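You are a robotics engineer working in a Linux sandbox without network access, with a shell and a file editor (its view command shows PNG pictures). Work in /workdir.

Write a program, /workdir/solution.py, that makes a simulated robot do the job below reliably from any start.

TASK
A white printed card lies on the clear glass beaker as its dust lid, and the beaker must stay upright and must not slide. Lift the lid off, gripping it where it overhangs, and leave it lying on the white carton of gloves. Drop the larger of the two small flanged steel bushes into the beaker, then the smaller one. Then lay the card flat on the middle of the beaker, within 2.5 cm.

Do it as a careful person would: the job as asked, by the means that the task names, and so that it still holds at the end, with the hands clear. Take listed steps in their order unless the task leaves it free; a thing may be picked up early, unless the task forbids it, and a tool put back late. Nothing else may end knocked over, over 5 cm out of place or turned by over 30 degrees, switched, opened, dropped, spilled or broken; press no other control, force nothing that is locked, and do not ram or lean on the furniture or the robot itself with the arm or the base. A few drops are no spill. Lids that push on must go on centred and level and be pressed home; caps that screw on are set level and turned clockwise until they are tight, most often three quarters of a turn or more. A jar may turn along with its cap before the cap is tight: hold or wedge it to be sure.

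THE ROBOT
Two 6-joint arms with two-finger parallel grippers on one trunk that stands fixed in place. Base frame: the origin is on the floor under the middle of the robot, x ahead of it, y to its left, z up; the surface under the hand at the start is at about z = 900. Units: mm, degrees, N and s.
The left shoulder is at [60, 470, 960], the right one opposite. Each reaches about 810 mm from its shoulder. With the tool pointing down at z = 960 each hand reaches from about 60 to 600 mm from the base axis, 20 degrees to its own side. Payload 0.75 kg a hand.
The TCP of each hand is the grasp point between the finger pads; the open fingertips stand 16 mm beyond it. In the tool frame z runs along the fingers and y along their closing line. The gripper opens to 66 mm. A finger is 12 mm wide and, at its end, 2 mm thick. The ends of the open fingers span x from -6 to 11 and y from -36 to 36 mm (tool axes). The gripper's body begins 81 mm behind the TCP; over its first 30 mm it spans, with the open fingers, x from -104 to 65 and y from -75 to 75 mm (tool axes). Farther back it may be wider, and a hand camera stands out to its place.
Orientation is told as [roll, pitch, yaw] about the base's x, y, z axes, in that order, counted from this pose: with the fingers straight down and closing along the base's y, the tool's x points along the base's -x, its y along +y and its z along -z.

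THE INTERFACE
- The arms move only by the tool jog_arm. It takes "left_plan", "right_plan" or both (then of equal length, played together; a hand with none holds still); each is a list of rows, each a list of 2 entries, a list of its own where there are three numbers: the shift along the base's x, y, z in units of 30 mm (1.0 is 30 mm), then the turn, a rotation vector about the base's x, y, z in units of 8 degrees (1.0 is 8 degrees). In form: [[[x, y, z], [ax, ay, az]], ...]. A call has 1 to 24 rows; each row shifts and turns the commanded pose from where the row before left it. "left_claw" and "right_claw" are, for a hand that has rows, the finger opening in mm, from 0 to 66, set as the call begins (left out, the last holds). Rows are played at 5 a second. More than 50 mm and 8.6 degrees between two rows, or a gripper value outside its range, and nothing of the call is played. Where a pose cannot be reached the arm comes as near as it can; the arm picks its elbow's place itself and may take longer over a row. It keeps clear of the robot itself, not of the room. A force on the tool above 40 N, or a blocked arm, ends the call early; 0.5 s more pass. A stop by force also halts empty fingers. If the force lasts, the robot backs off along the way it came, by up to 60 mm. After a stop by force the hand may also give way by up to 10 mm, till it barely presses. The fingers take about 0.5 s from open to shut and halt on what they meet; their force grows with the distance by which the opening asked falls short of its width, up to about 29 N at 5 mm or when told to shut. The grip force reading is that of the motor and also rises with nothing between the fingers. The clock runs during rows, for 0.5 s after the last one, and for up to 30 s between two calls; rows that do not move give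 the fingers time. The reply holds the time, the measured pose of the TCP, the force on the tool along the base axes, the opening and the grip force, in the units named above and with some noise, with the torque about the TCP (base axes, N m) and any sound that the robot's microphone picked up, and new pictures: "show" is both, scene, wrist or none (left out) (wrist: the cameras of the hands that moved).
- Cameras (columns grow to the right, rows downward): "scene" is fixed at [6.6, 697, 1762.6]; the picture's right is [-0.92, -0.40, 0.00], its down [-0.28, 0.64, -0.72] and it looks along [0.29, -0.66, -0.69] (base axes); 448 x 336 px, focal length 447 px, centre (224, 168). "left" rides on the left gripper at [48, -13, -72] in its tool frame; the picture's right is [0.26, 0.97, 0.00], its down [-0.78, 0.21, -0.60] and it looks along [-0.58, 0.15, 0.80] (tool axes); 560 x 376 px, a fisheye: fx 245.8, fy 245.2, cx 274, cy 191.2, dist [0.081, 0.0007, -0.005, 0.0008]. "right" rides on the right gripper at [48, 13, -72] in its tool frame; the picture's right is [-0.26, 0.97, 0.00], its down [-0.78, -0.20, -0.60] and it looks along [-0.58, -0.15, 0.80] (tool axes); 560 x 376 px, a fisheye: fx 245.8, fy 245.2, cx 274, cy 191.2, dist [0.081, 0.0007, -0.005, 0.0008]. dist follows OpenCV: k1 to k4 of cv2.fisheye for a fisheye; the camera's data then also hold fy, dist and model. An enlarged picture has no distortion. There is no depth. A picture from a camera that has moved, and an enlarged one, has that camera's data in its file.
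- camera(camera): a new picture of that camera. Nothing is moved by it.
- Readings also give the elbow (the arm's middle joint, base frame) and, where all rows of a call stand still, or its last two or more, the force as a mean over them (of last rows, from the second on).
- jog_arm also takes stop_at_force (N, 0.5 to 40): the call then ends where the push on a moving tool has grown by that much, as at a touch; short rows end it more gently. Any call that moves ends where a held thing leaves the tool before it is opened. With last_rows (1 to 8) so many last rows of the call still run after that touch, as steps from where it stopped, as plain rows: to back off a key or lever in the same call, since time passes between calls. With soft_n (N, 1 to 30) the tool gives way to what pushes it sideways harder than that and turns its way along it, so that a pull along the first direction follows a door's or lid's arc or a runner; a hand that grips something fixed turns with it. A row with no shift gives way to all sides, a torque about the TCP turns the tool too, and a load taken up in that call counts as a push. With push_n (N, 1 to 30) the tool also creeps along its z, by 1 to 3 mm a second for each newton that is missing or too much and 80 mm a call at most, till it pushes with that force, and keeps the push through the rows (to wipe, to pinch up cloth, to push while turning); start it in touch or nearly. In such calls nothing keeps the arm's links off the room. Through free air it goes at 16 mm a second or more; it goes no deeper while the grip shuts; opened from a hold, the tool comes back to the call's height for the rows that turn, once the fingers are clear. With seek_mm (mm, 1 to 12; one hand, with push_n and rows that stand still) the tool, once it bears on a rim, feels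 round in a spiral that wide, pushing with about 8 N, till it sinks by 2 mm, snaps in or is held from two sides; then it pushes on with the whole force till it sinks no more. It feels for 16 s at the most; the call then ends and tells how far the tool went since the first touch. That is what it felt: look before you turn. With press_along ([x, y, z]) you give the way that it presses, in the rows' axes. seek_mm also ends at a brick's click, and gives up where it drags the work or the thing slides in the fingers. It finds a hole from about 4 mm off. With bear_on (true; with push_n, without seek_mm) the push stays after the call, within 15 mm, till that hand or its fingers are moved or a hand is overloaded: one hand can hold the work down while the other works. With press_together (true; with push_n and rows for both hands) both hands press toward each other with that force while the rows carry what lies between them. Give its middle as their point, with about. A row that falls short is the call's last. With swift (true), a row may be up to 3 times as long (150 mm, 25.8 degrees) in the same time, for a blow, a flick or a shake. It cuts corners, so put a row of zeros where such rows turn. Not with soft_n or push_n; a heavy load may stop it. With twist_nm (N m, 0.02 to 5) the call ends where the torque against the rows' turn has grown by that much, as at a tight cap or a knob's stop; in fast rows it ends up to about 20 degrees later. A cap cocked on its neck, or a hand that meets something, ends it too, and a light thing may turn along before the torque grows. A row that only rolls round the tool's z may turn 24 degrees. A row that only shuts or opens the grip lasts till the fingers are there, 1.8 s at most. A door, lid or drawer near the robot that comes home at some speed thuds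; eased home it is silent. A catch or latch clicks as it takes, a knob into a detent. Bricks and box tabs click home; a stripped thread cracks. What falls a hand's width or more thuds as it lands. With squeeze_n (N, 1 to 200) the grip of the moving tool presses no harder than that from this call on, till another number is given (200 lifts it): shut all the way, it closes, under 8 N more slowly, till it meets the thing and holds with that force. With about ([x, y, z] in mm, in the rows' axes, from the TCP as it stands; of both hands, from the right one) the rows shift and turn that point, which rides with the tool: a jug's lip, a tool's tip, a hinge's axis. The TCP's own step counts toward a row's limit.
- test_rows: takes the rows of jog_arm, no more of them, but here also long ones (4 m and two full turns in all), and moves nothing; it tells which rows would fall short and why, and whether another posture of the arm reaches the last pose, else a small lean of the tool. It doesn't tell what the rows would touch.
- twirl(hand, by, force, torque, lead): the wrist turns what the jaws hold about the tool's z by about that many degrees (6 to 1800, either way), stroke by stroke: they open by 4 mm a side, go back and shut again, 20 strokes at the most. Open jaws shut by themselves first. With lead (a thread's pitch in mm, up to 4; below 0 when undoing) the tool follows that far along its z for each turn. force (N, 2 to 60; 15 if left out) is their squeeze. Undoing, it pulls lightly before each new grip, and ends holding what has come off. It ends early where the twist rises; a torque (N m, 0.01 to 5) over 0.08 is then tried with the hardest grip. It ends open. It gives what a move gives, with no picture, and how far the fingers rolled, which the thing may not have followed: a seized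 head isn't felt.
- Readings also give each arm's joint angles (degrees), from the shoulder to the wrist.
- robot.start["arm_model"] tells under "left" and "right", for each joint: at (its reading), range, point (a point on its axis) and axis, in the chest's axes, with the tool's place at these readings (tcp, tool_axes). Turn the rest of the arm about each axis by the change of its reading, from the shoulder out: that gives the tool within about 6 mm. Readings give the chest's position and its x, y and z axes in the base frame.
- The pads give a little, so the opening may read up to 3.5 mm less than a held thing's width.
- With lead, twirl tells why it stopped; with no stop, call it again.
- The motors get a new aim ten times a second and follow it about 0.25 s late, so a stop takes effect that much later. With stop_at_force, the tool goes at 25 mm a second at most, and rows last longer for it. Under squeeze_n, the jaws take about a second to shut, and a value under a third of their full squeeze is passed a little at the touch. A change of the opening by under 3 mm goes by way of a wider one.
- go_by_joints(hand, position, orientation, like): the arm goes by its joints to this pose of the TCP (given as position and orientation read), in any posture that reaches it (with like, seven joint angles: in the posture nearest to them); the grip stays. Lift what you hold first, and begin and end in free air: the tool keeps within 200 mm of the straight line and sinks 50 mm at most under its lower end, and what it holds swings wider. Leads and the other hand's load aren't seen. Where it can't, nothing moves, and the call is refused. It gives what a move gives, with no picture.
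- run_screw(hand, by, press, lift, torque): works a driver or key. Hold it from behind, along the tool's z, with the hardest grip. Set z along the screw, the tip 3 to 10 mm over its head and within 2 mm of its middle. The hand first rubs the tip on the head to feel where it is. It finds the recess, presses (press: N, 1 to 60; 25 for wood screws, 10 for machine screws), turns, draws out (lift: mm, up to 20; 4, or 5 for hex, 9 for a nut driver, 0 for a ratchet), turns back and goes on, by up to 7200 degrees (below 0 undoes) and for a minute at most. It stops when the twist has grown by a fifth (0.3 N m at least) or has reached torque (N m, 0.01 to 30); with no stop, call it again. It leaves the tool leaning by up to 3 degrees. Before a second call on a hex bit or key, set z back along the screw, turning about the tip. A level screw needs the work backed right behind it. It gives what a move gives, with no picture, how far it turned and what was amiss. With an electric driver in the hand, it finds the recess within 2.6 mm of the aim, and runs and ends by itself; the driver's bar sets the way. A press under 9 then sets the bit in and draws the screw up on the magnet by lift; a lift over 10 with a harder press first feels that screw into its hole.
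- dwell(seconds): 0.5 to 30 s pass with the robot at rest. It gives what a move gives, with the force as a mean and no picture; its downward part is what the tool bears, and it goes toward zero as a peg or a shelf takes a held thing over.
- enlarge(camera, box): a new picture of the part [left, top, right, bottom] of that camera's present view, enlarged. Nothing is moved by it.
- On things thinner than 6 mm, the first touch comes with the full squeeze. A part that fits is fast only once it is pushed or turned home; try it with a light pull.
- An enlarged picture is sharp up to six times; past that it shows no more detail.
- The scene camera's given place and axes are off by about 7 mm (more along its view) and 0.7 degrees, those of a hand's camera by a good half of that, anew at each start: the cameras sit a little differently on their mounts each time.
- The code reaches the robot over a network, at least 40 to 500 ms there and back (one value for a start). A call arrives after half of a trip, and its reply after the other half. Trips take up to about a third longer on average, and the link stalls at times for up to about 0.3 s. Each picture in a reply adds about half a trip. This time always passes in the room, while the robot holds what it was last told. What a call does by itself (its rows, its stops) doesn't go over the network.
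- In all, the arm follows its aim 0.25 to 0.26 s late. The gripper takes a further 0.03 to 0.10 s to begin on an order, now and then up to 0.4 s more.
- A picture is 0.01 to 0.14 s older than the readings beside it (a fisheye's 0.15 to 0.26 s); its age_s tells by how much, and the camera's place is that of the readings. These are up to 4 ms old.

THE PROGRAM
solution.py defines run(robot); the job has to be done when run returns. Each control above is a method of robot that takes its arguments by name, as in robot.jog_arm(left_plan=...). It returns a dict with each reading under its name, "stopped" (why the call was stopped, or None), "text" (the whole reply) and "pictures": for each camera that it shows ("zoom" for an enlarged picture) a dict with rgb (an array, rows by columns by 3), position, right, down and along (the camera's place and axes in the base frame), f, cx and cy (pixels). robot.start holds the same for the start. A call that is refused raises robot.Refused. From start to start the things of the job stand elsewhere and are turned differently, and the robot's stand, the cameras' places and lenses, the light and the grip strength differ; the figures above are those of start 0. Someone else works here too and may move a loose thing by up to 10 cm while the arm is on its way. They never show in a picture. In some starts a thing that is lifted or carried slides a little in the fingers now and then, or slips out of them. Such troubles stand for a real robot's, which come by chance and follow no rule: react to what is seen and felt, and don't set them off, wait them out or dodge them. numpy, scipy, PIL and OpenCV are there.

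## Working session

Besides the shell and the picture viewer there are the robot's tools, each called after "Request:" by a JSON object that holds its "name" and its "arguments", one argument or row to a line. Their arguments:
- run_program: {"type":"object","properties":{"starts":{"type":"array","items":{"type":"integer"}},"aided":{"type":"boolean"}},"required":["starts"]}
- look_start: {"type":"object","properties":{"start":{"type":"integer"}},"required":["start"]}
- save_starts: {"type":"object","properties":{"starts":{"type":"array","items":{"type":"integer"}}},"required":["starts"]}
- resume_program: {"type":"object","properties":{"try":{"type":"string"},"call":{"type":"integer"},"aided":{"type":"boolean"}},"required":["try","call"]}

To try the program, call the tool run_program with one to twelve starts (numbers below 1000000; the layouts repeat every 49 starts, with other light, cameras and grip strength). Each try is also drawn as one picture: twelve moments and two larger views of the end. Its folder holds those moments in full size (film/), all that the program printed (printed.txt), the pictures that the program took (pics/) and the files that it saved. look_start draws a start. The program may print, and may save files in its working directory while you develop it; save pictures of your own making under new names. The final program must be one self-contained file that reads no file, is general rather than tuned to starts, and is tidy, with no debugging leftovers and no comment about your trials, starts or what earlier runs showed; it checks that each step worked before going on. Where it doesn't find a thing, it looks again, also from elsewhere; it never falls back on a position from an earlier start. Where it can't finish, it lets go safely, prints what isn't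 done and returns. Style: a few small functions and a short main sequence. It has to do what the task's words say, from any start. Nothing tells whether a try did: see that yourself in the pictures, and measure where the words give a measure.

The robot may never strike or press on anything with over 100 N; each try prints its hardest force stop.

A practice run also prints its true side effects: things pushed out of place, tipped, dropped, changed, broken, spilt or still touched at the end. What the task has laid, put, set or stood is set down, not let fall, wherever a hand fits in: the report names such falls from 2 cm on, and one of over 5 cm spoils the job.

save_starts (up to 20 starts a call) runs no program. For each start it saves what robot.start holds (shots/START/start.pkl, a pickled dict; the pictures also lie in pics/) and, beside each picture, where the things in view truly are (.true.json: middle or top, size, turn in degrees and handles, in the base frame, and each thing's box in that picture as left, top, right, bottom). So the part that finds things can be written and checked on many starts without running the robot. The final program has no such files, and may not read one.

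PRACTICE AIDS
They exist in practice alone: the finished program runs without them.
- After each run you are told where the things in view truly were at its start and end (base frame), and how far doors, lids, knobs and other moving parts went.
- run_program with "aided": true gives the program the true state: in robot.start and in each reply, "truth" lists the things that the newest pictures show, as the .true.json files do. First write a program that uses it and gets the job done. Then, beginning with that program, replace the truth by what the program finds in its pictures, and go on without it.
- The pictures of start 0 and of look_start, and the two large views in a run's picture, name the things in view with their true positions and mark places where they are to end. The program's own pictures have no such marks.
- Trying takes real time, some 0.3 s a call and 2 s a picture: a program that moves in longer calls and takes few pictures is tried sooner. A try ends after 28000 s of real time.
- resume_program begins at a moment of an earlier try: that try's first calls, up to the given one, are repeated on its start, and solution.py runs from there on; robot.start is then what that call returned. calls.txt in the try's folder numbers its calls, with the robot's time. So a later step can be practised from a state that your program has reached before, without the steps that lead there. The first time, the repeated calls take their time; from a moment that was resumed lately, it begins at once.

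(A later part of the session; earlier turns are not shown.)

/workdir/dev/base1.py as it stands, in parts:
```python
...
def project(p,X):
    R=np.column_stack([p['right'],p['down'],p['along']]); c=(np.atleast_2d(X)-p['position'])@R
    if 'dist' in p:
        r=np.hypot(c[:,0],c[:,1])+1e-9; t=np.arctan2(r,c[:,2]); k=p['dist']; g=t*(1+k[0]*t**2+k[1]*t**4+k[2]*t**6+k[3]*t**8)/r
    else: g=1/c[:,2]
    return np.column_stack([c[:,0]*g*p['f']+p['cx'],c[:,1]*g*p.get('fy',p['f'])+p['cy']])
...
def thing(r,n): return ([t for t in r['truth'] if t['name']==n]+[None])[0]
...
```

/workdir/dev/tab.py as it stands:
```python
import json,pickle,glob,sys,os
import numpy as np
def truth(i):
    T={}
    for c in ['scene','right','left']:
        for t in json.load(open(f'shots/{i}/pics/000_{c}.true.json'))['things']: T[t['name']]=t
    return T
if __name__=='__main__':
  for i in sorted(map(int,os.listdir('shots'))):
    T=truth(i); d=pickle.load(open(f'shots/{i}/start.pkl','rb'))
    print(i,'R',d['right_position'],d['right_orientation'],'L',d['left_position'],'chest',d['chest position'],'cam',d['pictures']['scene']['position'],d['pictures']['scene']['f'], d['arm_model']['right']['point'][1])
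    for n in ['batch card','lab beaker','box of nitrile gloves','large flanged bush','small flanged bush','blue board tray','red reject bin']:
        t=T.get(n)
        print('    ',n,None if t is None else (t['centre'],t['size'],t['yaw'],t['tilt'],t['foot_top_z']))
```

View /workdir/dev/m.png

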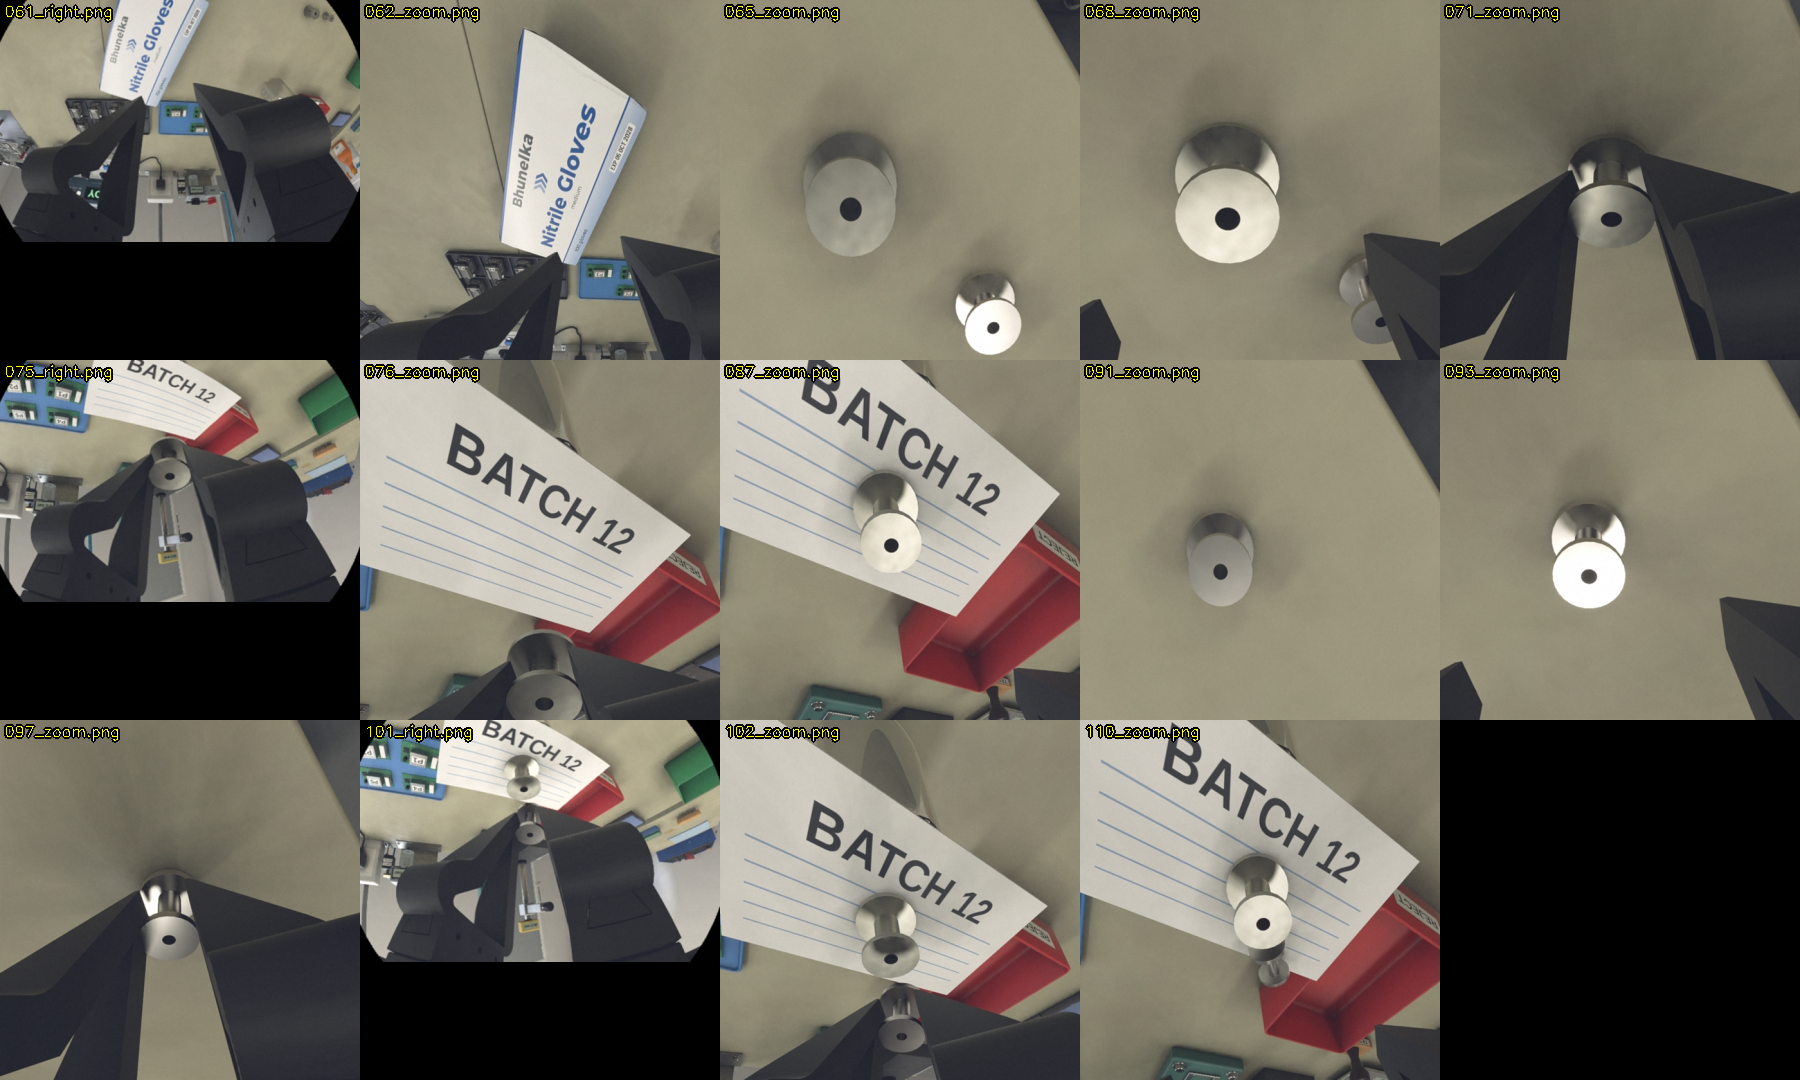

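```bash
cd /workdir; df -h . | tail -1; cat > dev/t8.py <<'E'
import sys; sys.path.insert(0,'dev')
from base1 import *
from tab import truth
def samp(p,X):
    u=project(p,X).astype(int); h,w=p['rgb'].shape[:2]; ok=(u[:,0]>=0)&(u[:,0]<w)&(u[:,1]>=0)&(u[:,1]<h); return p['rgb'][u[ok,1],u[ok,0]].astype(float)
G=np.array([[x,y,900] for x in range(300,520,5) for y in range(-600,600,5)]); rows=[]
for i in range(37):
    st=pickle.load(open(f'shots/{i}/start.pkl','rb')); T=truth(i)
    for c in('right','scene'):
        p=st['pictures'][c]; s=samp(p,G); s=s[s[:,1]>100]; b=np.median(s,0); bc=np.median(s/s[:,1:2],0)
        t=T['box of nitrile gloves']; w=samp(p,np.array(t['centre'])+np.array([[x,y,33] for x in range(-40,41,4) for y in range(-40,41,4)])); w=w[w.min(1)>b[2]*1.1]
        if len(w)<30: continue
        w=w[w[:,0]>=np.median(w[:,0])]; w=np.median(w,0)
        rows.append(np.r_[c=='scene',b,bc[[0,2]],w,w[2]/w[1]/bc[2],w[1]/b[1],w[0]/w[1]/bc[0]])
R=np.array(rows)
for k in(0,1): print(np.percentile(R[R[:,0]==k,1:],[0,10,50,90,100],axis=0))
for run in('004_start3','004_start9'):
    L=pickle.load(open(f'runs/{run}/log.pkl','rb')); t=thing(L[0][1],'batch card')
    for tag,r,k in L[1:9]:
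        p=r['pictures']['zoom']; s=p['rgb'].reshape(-1,3).astype(float)+.1; w=np.median(s[s.min(1)>np.percentile(s.min(1),93)],0); s=s[(s[:,1]>90)&(abs(s[:,0]/s[:,1]-1)<.1)&(s[:,2]/s[:,1]<.93)]; print(np.median(s,0).round(),np.median(s/s[:,1:2],0)[[0,2]],w.round(),end=' | ')
    print()
E
python3 dev/t8.py
```

```text
/dev/vda        252G  1.8G   80G   3% /
[[153.   150.   127.     0.98   0.8  211.   213.   212.     1.09   1.18   0.92]
 [159.6  155.   132.     0.99   0.84 223.4  224.8  222.6    1.12   1.3    0.95]
 [180.   173.   150.     1.03   0.86 246.   242.   242.     1.16   1.41   0.97]
 [196.8  188.8  166.     1.07   0.9  255.   255.   255.     1.18   1.45   0.98]
 [217.   216.   193.     1.11   0.91 255.   255.   255.     1.25   1.5    1.02]]
[[152.   146.   123.     0.99   0.79 221.5  218.   215.     1.11   1.31   0.93]
 [157.   151.6  130.     1.     0.83 229.6  226.   223.6    1.13   1.36   0.95]
 [177.   170.   145.     1.03   0.85 246.   246.   245.     1.15   1.45   0.97]
 [195.4  186.   162.4    1.08   0.89 255.   255.   255.     1.18   1.51   0.99]
 [200.   190.   167.     1.12   0.92 255.   255.   255.     1.21   1.53   1.  ]]
[127. 121. 104.] [1.06 0.86] [204. 197. 192.] | [136. 130. 112.] [1.05 0.86] [216. 210. 205.] | [138. 131. 113.] [1.05 0.86] [213. 207. 202.] | [122. 115.  99.] [1.05 0.86] [193. 187. 182.] | [147. 139. 119.] [1.06 0.86] [228. 221. 216.] | [128. 121. 104.] [1.06 0.86] [200. 193. 189.] | [131. 124. 106.] [1.06 0.86] [204. 197. 193.] | [124. 118. 101.] [1.05 0.86] [193. 186. 182.] | 
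[151. 141. 121.] [1.07 0.86] [225. 215. 208.] | [132. 124. 106.] [1.07 0.86] [211. 201. 196.] | [142. 132. 113.] [1.07 0.86] [212. 202. 197.] | [140. 131. 112.] [1.07 0.86] [222. 211. 206.] | [149. 139. 119.] [1.07 0.86] [220. 210. 204.] | [139. 129. 110.] [1.07 0.85] [211. 202. 196.] | [145. 135. 116.] [1.07 0.86] [218. 208. 202.] | [138. 129. 110.] [1.07 0.86] [211. 201. 196.] | 
```

```bash
cd /workdir && ls -la . dev runs shots | head -120 && cat dev/base1.py
```

```text
.:
total 40
drwxr-xr-x  7 agent agent 4096 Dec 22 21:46 .
drwxr-xr-x 22 root  root  4096 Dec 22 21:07 ..
drwxr-xr-x  2 agent agent 4096 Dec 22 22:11 dev
drwxr-xr-x  2 agent agent 4096 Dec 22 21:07 pics
drwxr-xr-x 12 agent agent 4096 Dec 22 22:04 runs
drwxr-xr-x 39 agent agent 4096 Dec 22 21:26 shots
-rw-r--r--  1 agent agent 9464 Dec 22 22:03 solution.py
drwxr-xr-x  3 agent agent 4096 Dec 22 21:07 start0

dev:
total 23024
drwxr-xr-x 2 agent agent    4096 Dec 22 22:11 .
drwxr-xr-x 7 agent agent    4096 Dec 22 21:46 ..
-rw-r--r-- 1 agent agent    1831 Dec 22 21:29 base0.py
-rw-r--r-- 1 agent agent    4638 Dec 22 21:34 base1.py
-rw-r--r-- 1 agent agent    2808 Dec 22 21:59 base2.py
-rw-r--r-- 1 agent agent 6972846 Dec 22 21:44 cal.pkl
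-rw-r--r-- 1 agent agent    1155 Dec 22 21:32 kin0.py
-rw-r--r-- 1 agent agent  124103 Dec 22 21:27 lay.png
-rw-r--r-- 1 agent agent 2023088 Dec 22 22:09 m.png
-rw-r--r-- 1 agent agent     918 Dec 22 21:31 mont.py
-rw-r--r-- 1 agent agent    1717 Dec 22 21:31 pnp0.py
-rw-r--r-- 1 agent agent 2909980 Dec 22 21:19 sc0.png
-rw-r--r-- 1 agent agent 3000719 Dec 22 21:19 sc12.png
-rw-r--r-- 1 agent agent 2752973 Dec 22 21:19 sc18.png
-rw-r--r-- 1 agent agent 2986691 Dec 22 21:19 sc6.png
-rw-r--r-- 1 agent agent     705 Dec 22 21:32 t1.py
-rw-r--r-- 1 agent agent     225 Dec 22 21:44 t2.py
-rw-r--r-- 1 agent agent    2579 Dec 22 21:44 t3.py
-rw-r--r-- 1 agent agent    1616 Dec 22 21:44 t4.py
-rw-r--r-- 1 agent agent     829 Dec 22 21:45 t5.py
-rw-r--r-- 1 agent agent    1047 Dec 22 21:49 t6.py
-rw-r--r-- 1 agent agent     384 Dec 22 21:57 t7.py
-rw-r--r-- 1 agent agent    1433 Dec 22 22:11 t8.py
-rw-r--r-- 1 agent agent     845 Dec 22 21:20 tab.py
-rw-r--r-- 1 agent agent    2009 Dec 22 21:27 tab2.py
-rw-r--r-- 1 agent agent 2710094 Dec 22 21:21 w.png

runs:
total 48
drwxr-xr-x 12 agent agent 4096 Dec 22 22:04 .
drwxr-xr-x  7 agent agent 4096 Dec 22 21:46 ..
drwxr-xr-x  4 agent agent 4096 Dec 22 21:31 003_start0
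drwxr-xr-x  4 agent agent 4096 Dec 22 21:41 004_start0
drwxr-xr-x  4 agent agent 4096 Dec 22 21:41 004_start15
drwxr-xr-x  4 agent agent 4096 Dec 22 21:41 004_start3
drwxr-xr-x  4 agent agent 4096 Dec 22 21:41 004_start9
drwxr-xr-x  4 agent agent 4096 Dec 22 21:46 005_start0
drwxr-xr-x  4 agent agent 4096 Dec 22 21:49 006_start0
drwxr-xr-x  4 agent agent 4096 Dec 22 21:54 007_start3
drwxr-xr-x  4 agent agent 4096 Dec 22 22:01 008_start0
drwxr-xr-x  4 agent agent 4096 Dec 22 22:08 009_start0

shots:
total 156
drwxr-xr-x 39 agent agent 4096 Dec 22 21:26 .
drwxr-xr-x  7 agent agent 4096 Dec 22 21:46 ..
drwxr-xr-x  3 agent agent 4096 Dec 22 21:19 0
drwxr-xr-x  3 agent agent 4096 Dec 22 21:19 1
drwxr-xr-x  3 agent agent 4096 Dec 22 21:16 10
drwxr-xr-x  3 agent agent 4096 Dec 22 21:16 11
drwxr-xr-x  3 agent agent 4096 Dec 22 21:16 12
drwxr-xr-x  3 agent agent 4096 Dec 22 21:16 13
drwxr-xr-x  3 agent agent 4096 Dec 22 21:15 14
drwxr-xr-x  3 agent agent 4096 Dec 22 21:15 15
drwxr-xr-x  3 agent agent 4096 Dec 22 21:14 16
drwxr-xr-x  3 agent agent 4096 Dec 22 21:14 17
drwxr-xr-x  3 agent agent 4096 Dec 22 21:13 18
drwxr-xr-x  3 agent agent 4096 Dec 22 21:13 19
drwxr-xr-x  3 agent agent 4096 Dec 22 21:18 2
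drwxr-xr-x  3 agent agent 4096 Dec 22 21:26 20
drwxr-xr-x  3 agent agent 4096 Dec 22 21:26 21
drwxr-xr-x  3 agent agent 4096 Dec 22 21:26 22
drwxr-xr-x  3 agent agent 4096 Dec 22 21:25 23
drwxr-xr-x  3 agent agent 4096 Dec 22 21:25 24
drwxr-xr-x  3 agent agent 4096 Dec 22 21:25 25
drwxr-xr-x  3 agent agent 4096 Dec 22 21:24 26
drwxr-xr-x  3 agent agent 4096 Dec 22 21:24 27
drwxr-xr-x  3 agent agent 4096 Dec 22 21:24 28
drwxr-xr-x  3 agent agent 4096 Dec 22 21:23 29
drwxr-xr-x  3 agent agent 4096 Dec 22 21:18 3
drwxr-xr-x  3 agent agent 4096 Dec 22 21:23 30
drwxr-xr-x  3 agent agent 4096 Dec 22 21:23 31
drwxr-xr-x  3 agent agent 4096 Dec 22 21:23 32
drwxr-xr-x  3 agent agent 4096 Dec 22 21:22 33
drwxr-xr-x  3 agent agent 4096 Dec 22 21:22 34
drwxr-xr-x  3 agent agent 4096 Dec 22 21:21 35
drwxr-xr-x  3 agent agent 4096 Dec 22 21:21 36
drwxr-xr-x  3 agent agent 4096 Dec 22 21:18 4
drwxr-xr-x  3 agent agent 4096 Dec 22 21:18 5
drwxr-xr-x  3 agent agent 4096 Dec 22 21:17 6
drwxr-xr-x  3 agent agent 4096 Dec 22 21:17 7
drwxr-xr-x  3 agent agent 4096 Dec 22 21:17 8
drwxr-xr-x  3 agent agent 4096 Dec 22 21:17 9
import numpy as np, cv2, pickle
from scipy.spatial.transform import Rotation as Rot
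np.set_printoptions(suppress=True,precision=2,linewidth=200)
DOWN = np.diag([-1.0, 1.0, -1.0])
def rot(v): return Rot.from_rotvec(v,degrees=True).as_matrix()
def rotvec(R): return Rot.from_matrix(R).as_rotvec(degrees=True)
def axes_of(rpy): return Rot.from_euler('xyz', rpy, degrees=True).as_matrix() @ DOWN
def rpy_of(R): return Rot.from_matrix(R @ DOWN).as_euler('xyz', degrees=True)
def aim(heading, pitch, roll=0): return Rot.from_euler('ZYZ',[heading,90+pitch,roll],degrees=True).as_matrix()
def wrap(a): return (a+180)%360-180
class Chain:
    def __init__(s,start,side):
        m=start['arm_model'][side]; P=np.array(m['point'])+[0,0,960.]; s.use=[0,1,3,4,5,6]
        s.S=P[1]; s.L1=np.linalg.norm(P[3]-P[1]); s.L2=np.linalg.norm(P[5]-P[3]); s.L3=np.linalg.norm(np.subtract(m['tcp'],m['point'][5]))
        s.sg=np.sign(m['axis'][0][2]); s.lim=np.array(m['range'])[s.use]
        e=rot([0,0,-s.sg*m['at'][0]])@(P[3]-P[1]); s.off=np.degrees(np.arctan2(e[0],e[2]))-m['at'][1]
    def fk(s,q,full=False):
        W=rot([0,0,s.sg*q[0]]); e=s.S+s.L1*(W@rot([0,q[1]+s.off,0]))[:,2]; F=W@rot([0,q[1]+q[2],0]); w=e+s.L2*F[:,2]
        R=F@Rot.from_euler('ZYZ',[s.sg*q[3],q[4],s.sg*q[5]],degrees=True).as_matrix()
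        return (w+s.L3*R[:,2],R,e,w,W,F) if full else (w+s.L3*R[:,2],R)
    def iks(s,p,R):
        w=p-s.L3*R[:,2]-s.S; r=np.hypot(w[0],w[1]); c=(w@w-s.L1**2-s.L2**2)/(2*s.L1*s.L2)
        if abs(c)>=1: return []
        b=np.arccos(c); a=np.degrees(np.arctan2(r,w[2])-np.arctan2(s.L2*np.sin(b),s.L1+s.L2*c)); b=np.degrees(b); az=np.degrees(np.arctan2(w[1],w[0]))
        u,v,t=Rot.from_matrix((rot([0,0,az])@rot([0,a+b,0])).T@R).as_euler('ZYZ',degrees=True)
        out=[np.array([s.sg*az,a-s.off,b+s.off,wrap(s.sg*u+k),v*f,wrap(s.sg*t+k)]) for k,f in((0,1),(180,-1))]
        return [q for q in out if (q>s.lim[:,0]+6).all() and (q<s.lim[:,1]-6).all()]
    def ik(s,p,R,q0):
        qs=s.iks(p,R); return min(qs,key=lambda q:abs(q-q0).sum()) if qs else None
def project(p,X):
    R=np.column_stack([p['right'],p['down'],p['along']]); c=(np.atleast_2d(X)-p['position'])@R
    if 'dist' in p:
        r=np.hypot(c[:,0],c[:,1])+1e-9; t=np.arctan2(r,c[:,2]); k=p['dist']; g=t*(1+k[0]*t**2+k[1]*t**4+k[2]*t**6+k[3]*t**8)/r
    else: g=1/c[:,2]
    return np.column_stack([c[:,0]*g*p['f']+p['cx'],c[:,1]*g*p.get('fy',p['f'])+p['cy']])
LOG=[]
def keep(tag,r,**kw):
    LOG.append((tag,r,kw)); return r
def dump(): pickle.dump(LOG,open('log.pkl','wb'))
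def thing(r,n): return ([t for t in r['truth'] if t['name']==n]+[None])[0]
class Arm(Chain):
    def __init__(s,robot,side):
        Chain.__init__(s,robot.start,side)
        s.robot,s.side=robot,side; s.take(robot.start); s.cp,s.cR=s.p.copy(),s.R.copy()
        c=s.cam=robot.start['pictures'][side]; s.mp=s.R.T@(c['position']-s.p); s.mR=s.R.T@np.column_stack([c['right'],c['down'],c['along']])
    def camnow(s):
        R=s.R@s.mR; return dict(s.cam,position=s.p+s.R@s.mp,right=R[:,0],down=R[:,1],along=R[:,2])
    def zoom(s,X,pad=20):
        u=project(s.camnow(),X); b=np.r_[np.maximum(u.min(0)-pad,0),np.minimum(u.max(0)+pad,[560,376])]
        return s.robot.enlarge(camera=s.side,box=[int(v) for v in b])
    def take(s,r):
        s.r=r; s.p=np.array(r[s.side+'_position']); s.R=axes_of(r[s.side+'_orientation']); s.q=np.array(r[s.side+'_joint angles'])[s.use]
    def swing(s,q):
        s.cp,s.cR=s.fk(q); s.take(s.robot.go_by_joints(hand=s.side,position=s.cp.tolist(),orientation=rpy_of(s.cR).tolist(),like=np.insert(q,2,0).tolist()))
        return s.r
    def go(s,p=None,R=None,claw=None,step=40,turn=8,rest=1,quiet=False,**kw):
        p=s.cp if p is None else np.array(p,float); R=s.cR if R is None else R
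        d=p-s.cp; w=rotvec(R@s.cR.T); n=int(max(1,np.ceil(np.linalg.norm(d)/step),np.ceil(np.linalg.norm(w)/turn)))
        rows=[[(d/n/30).tolist(),(w/n/8).tolist()]]*n+[[[0,0,0],[0,0,0]]]*rest
        for k in range(0,len(rows),24):
            a={s.side+'_plan':rows[k:k+24]}
            if claw is not None: a[s.side+'_claw']=claw
            s.take(s.robot.jog_arm(**a,**kw))
        s.cp,s.cR=p,R
        if not quiet: print(s.side,'t',s.r['time'],'cmd',p.round(1),'err',(s.p-p).round(1),'rot err',rotvec(s.R@R.T).round(1),'q',s.q,'F',s.r[s.side+'_wrist_force'],'open',s.r[s.side+'_opening'],s.r[s.side+'_gripper_force'],s.r['stopped'])
        return s.r
def corners(t):
    Y=rot([0,0,t['yaw']]); return np.array([t['centre']+Y@(np.array([a,b,1])*t['size']/2) for a,b in[(1,1),(-1,1),(-1,-1),(1,-1)]])
def run(robot):
    try: main(robot)
    finally: dump()
```

```bash
cd /workdir && cat dev/base2.py && cat dev/tab.py dev/mont.py dev/pnp0.py && cat dev/t4.py
```

```text
def note(*a):
    with open('notes.txt','a') as f: print(*a,file=f)
CAL={'right':([-0.8,-0.23,0.34,2.42,-0.56,-1.7],[-0.68,3.8,-3.26]),'left':([0.36,0.24,-0.18,-0.78,0.11,0.23],[1.45,4.17,2.78])}
class Arm2(Arm):
    def __init__(s,robot,side):
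        s.dq=np.array(CAL[side][0]); s.dm=np.array(CAL[side][1]); Arm.__init__(s,robot,side); s.lean=np.zeros(6); s.trim=np.zeros(3)
    def take(s,r):
        Arm.take(s,r); p,R=s.fk(s.q); s.tp,s.tR=s.fk(s.q+s.dq); s.tp=s.tp+s.p-p
    def to(s,p,R,like=None):
        q=s.ik(np.array(p,float),R,s.q*.5 if like is None else like)-s.dq; s.lean=np.sign(q-s.q); s.swing(q); s.trim*=0
    def cmd(s,q):
        w=s.fk(q,True)[3]-s.S; r=np.hypot(w[0],w[1])
        return s.fk(q-[0,r/340,.45,0,0,0]+.9*s.lean*[.17,.88+r/1400,.5,.2,.23,.28])
    def glide(s,p,R=None,claw=None,step=8,tries=3,tol=1.6,**kw):
        p=np.array(p,float); R=s.tR if R is None else R
        s.trim*=0
        for k in range(tries):
            d=p-s.tp; w=rotvec(R@s.tR.T); n=int(min(21,max(2,np.ceil(np.linalg.norm(d)/step),np.ceil(np.linalg.norm(w)/4))))
            q=s.q+s.dq; rows=[]
            for i in list(range(1,n+1))+[n,n,0]:
                if i: q1=s.ik(s.tp+d*i/n,rot(w*i/n)@s.tR,q); s.lean=np.clip(s.lean+(q1-q)/.08,-1,1); q=q1
                else: s.lean*=0
                cp,cR=s.cmd(q-s.dq); cp=cp+s.trim
                rows.append([((cp-s.cp)/30).tolist(),(rotvec(cR@s.cR.T)/8).tolist()]); s.cp,s.cR=cp,cR
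            a={s.side+'_plan':rows}
            if claw is not None: a[s.side+'_claw']=claw
            s.take(s.robot.jog_arm(**a,**kw)); e=s.tp-p
            note(s.side,'t',s.r['time'],'try',k,'to',p.round(1),'err',e.round(1),'rot',rotvec(s.tR@R.T).round(1),'F',s.r[s.side+'_wrist_force'],'open',s.r[s.side+'_opening'],s.r[s.side+'_gripper_force'],s.r['stopped'],[l for l in s.r['text'].split('\n') if 'sound' in l or 'heard' in l])
            if np.linalg.norm(e)<tol or s.r['stopped']: break
            s.trim=np.clip(s.trim-.7*e,-8,8)
    def claw(s,o,rows=3,**kw):
        s.take(s.robot.jog_arm(**{s.side+'_plan':[[[0,0,0],[0,0,0]]]*rows,s.side+'_claw':o},**kw)); note('claw',o,s.r['time'],s.r[s.side+'_opening'],s.r[s.side+'_gripper_force'],s.tp.round(1),s.r['stopped'],{k:v for k,v in s.r.items() if not k.startswith(('left','right','chest','truth','text','pictures'))})
    def shot(s,tag,X=None,pad=10,**kw):
        r=s.robot.camera(camera=s.side) if X is None else s.zoom(X,pad)
        keep(tag,r,side=s.side,tp=s.tp,tR=s.tR,cam=s.tp+s.tR@(s.mp+s.dm),camR=s.tR@s.mR,**kw)
        note('   shot',tag,[(n[:6],t['centre'],t['yaw'],t['tilt']) for n in('batch card','lab beaker','large flanged bush') for t in [thing(r,n)] if t])
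        return r
def cube(c,h): return np.array(c)+h*np.array([[a,b,d] for a in(-1,1) for b in(-1,1) for d in(-1,1)])
import json,pickle,glob,sys,os
import numpy as np
def truth(i):
    T={}
    for c in ['scene','right','left']:
        for t in json.load(open(f'shots/{i}/pics/000_{c}.true.json'))['things']: T[t['name']]=t
    return T
if __name__=='__main__':
  for i in sorted(map(int,os.listdir('shots'))):
    T=truth(i); d=pickle.load(open(f'shots/{i}/start.pkl','rb'))
    print(i,'R',d['right_position'],d['right_orientation'],'L',d['left_position'],'chest',d['chest position'],'cam',d['pictures']['scene']['position'],d['pictures']['scene']['f'], d['arm_model']['right']['point'][1])
    for n in ['batch card','lab beaker','box of nitrile gloves','large flanged bush','small flanged bush','blue board tray','red reject bin']:
        t=T.get(n)
        print('    ',n,None if t is None else (t['centre'],t['size'],t['yaw'],t['tilt'],t['foot_top_z']))
import cv2,numpy as np,sys
def mont(ims,cols=3,w=560,h=None,labels=None):
    out=[]
    h=h or max(int(i.shape[0]*w/i.shape[1]) for i in ims)
    for k,i in enumerate(ims):
        s=min(w/i.shape[1],h/i.shape[0]); j=cv2.resize(i,None,fx=s,fy=s,interpolation=cv2.INTER_AREA if s<1 else cv2.INTER_CUBIC)
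        if j.ndim==2: j=cv2.cvtColor(j,cv2.COLOR_GRAY2BGR)
        t=np.zeros((h,w,3),np.uint8); t[:j.shape[0],:j.shape[1]]=j[:h,:w]
        if labels: cv2.putText(t,str(labels[k]),(4,16),0,.5,(0,0,0),3); cv2.putText(t,str(labels[k]),(4,16),0,.5,(0,255,255),1)
        out.append(t)
    while len(out)%cols: out.append(out[0]*0)
    return np.vstack([np.hstack(out[k:k+cols]) for k in range(0,len(out),cols)])
if __name__=='__main__':
    cols,w=int(sys.argv[1]),int(sys.argv[2]); fs=sys.argv[3:]
    cv2.imwrite('/workdir/dev/m.png',mont([cv2.imread(f) for f in fs],cols,w,labels=[f.split('/')[-1] for f in fs]))
import sys; sys.path.insert(0,'dev')
from base0 import *
from scipy.optimize import least_squares
np.set_printoptions(suppress=True,precision=1)
def rays(p,px):
    px=np.asarray(px,float).reshape(-1,2); x=(px[:,0]-p['cx'])/p['f']; y=(px[:,1]-p['cy'])/p.get('fy',p['f'])
    if 'dist' in p:
        td=np.hypot(x,y)+1e-9; t=td.copy(); k=p['dist']
        for _ in range(20): t=td/(1+k[0]*t**2+k[1]*t**4+k[2]*t**6+k[3]*t**8)
        return np.column_stack([x/td*np.sin(t),y/td*np.sin(t),np.cos(t)])
    d=np.column_stack([x,y,np.ones_like(x)]); return d/np.linalg.norm(d,axis=1)[:,None]
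def analyse(tag,r,p,t):
    im=p['rgb'].astype(np.float32); m=(im[...,2]>195).astype(np.uint8)
    m=cv2.morphologyEx(m,cv2.MORPH_CLOSE,np.ones((3,3)))
    cs,_=cv2.findContours(m,cv2.RETR_EXTERNAL,cv2.CHAIN_APPROX_NONE)
    R=np.column_stack([p['right'],p['down'],p['along']]); c0=np.array(t['centre'])+[0,0,1]
    d0=R.T@(c0-p['position']); d0/=np.linalg.norm(d0)
    cs=[c for c in cs if cv2.contourArea(c)>1500]
    c=max(cs,key=lambda c:rays(p,c).mean(0)@d0); D=rays(p,c+0.5)
    Y=rot([0,0,np.radians(t['yaw'])])
    def res(x):
        d=D@(rot(x[3:]/57.3)@R).T; o=p['position']+x[:3]; P=(o+d*((997-o[2])/d[:,2])[:,None]-c0)@Y
        return np.maximum(abs(P[:,0])-63.3,abs(P[:,1])-37.8)
    x=np.zeros(6)
    for s in (20,3,1,.5): x=least_squares(lambda x:np.r_[res(x),x[:3]*.02,x[3:]*.05],x,loss='cauchy',f_scale=s).x
    return x,np.median(abs(res(x)))
if __name__=='__main__':
  L=pickle.load(open(sys.argv[1]+'/log.pkl','rb'))
  t=[t for t in L[0][1]['truth'] if t['name']=='batch card'][0]
  for tag,r in L[1:]:
    for c,p in r['pictures'].items():
        if tag[0]=='v' or tag=='z1': print(tag,*analyse(tag,r,p,t))
import sys; sys.path.insert(0,'dev')
from base1 import *
from scipy.optimize import least_squares
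np.set_printoptions(suppress=True,precision=2,linewidth=220)
out=pickle.load(open('dev/cal.pkl','rb'))
def torq(ch,q):
    p,R,e,w,W,F=ch.fk(q,True); g=np.array([0,0,-9.81e-3])
    hand=w+R@np.array([-20,0,105]); M=[(0.8,(ch.S+e)/2+.2*(e-ch.S)),(0.75,e+.55*(w-e)),(.7,hand)]
    A=[(ch.S,np.array([0,0,1.]),0),(ch.S,W[:,1],0),(e,W[:,1],1),(w,ch.sg*F[:,2],2),(w,(F@rot([0,0,ch.sg*q[3]]))[:,1],2),(w,ch.sg*R[:,2],2)]
    return np.array([sum(np.cross(x-o,m*g)@a for m,x in M[k:]) for o,a,k in A])
for mode in (0,1,2,3):
  print('mode',mode)
  for run,(st,rows) in out.items():
    for side in('right','left'):
        ch=Chain(st,side); rs=[r for r in rows if r['side']==side]; T=[torq(ch,r['q']) for r in rs]; C=np.array(thing(st,'batch card')['centre'])
        def res(x):
            o=[]
            for r,t in zip(rs,T):
                dq=x[:6]+(mode in(1,3))*x[12:18]*t+(mode in(2,3))*x[18:24]*np.tanh(t/.03)
                p0,R0=ch.fk(r['q']); p,R=ch.fk(r['q']+dq)
                cam=p+R@(R0.T@(r['cam']-p0)+x[6:9]); Y=rot([0,0,x[26]])
                o.append(np.r_[C+Y@(cam-C)+[x[24],x[25],0]-r['cam']-r['x'][:3],4*rotvec(Y@R@rot(x[9:12])@R0.T@rot(r['x'][3:]).T)])
            return np.array(o)
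        x=least_squares(lambda x:np.r_[res(x).ravel(),x[:6]*.1,x[6:9]*.05,x[9:12]*2,x[12:24]*.5,x[24:]*2],np.zeros(27)).x
        e=res(x); print(run[5:],side[0],len(rs),'rms',e[:,:3].std().round(2),(e[:,3:].std()/4).round(2),'dq',x[:6],'cam',x[6:9],x[13:18] if mode in(1,3) else '',x[21:24] if mode>1 else '')
```

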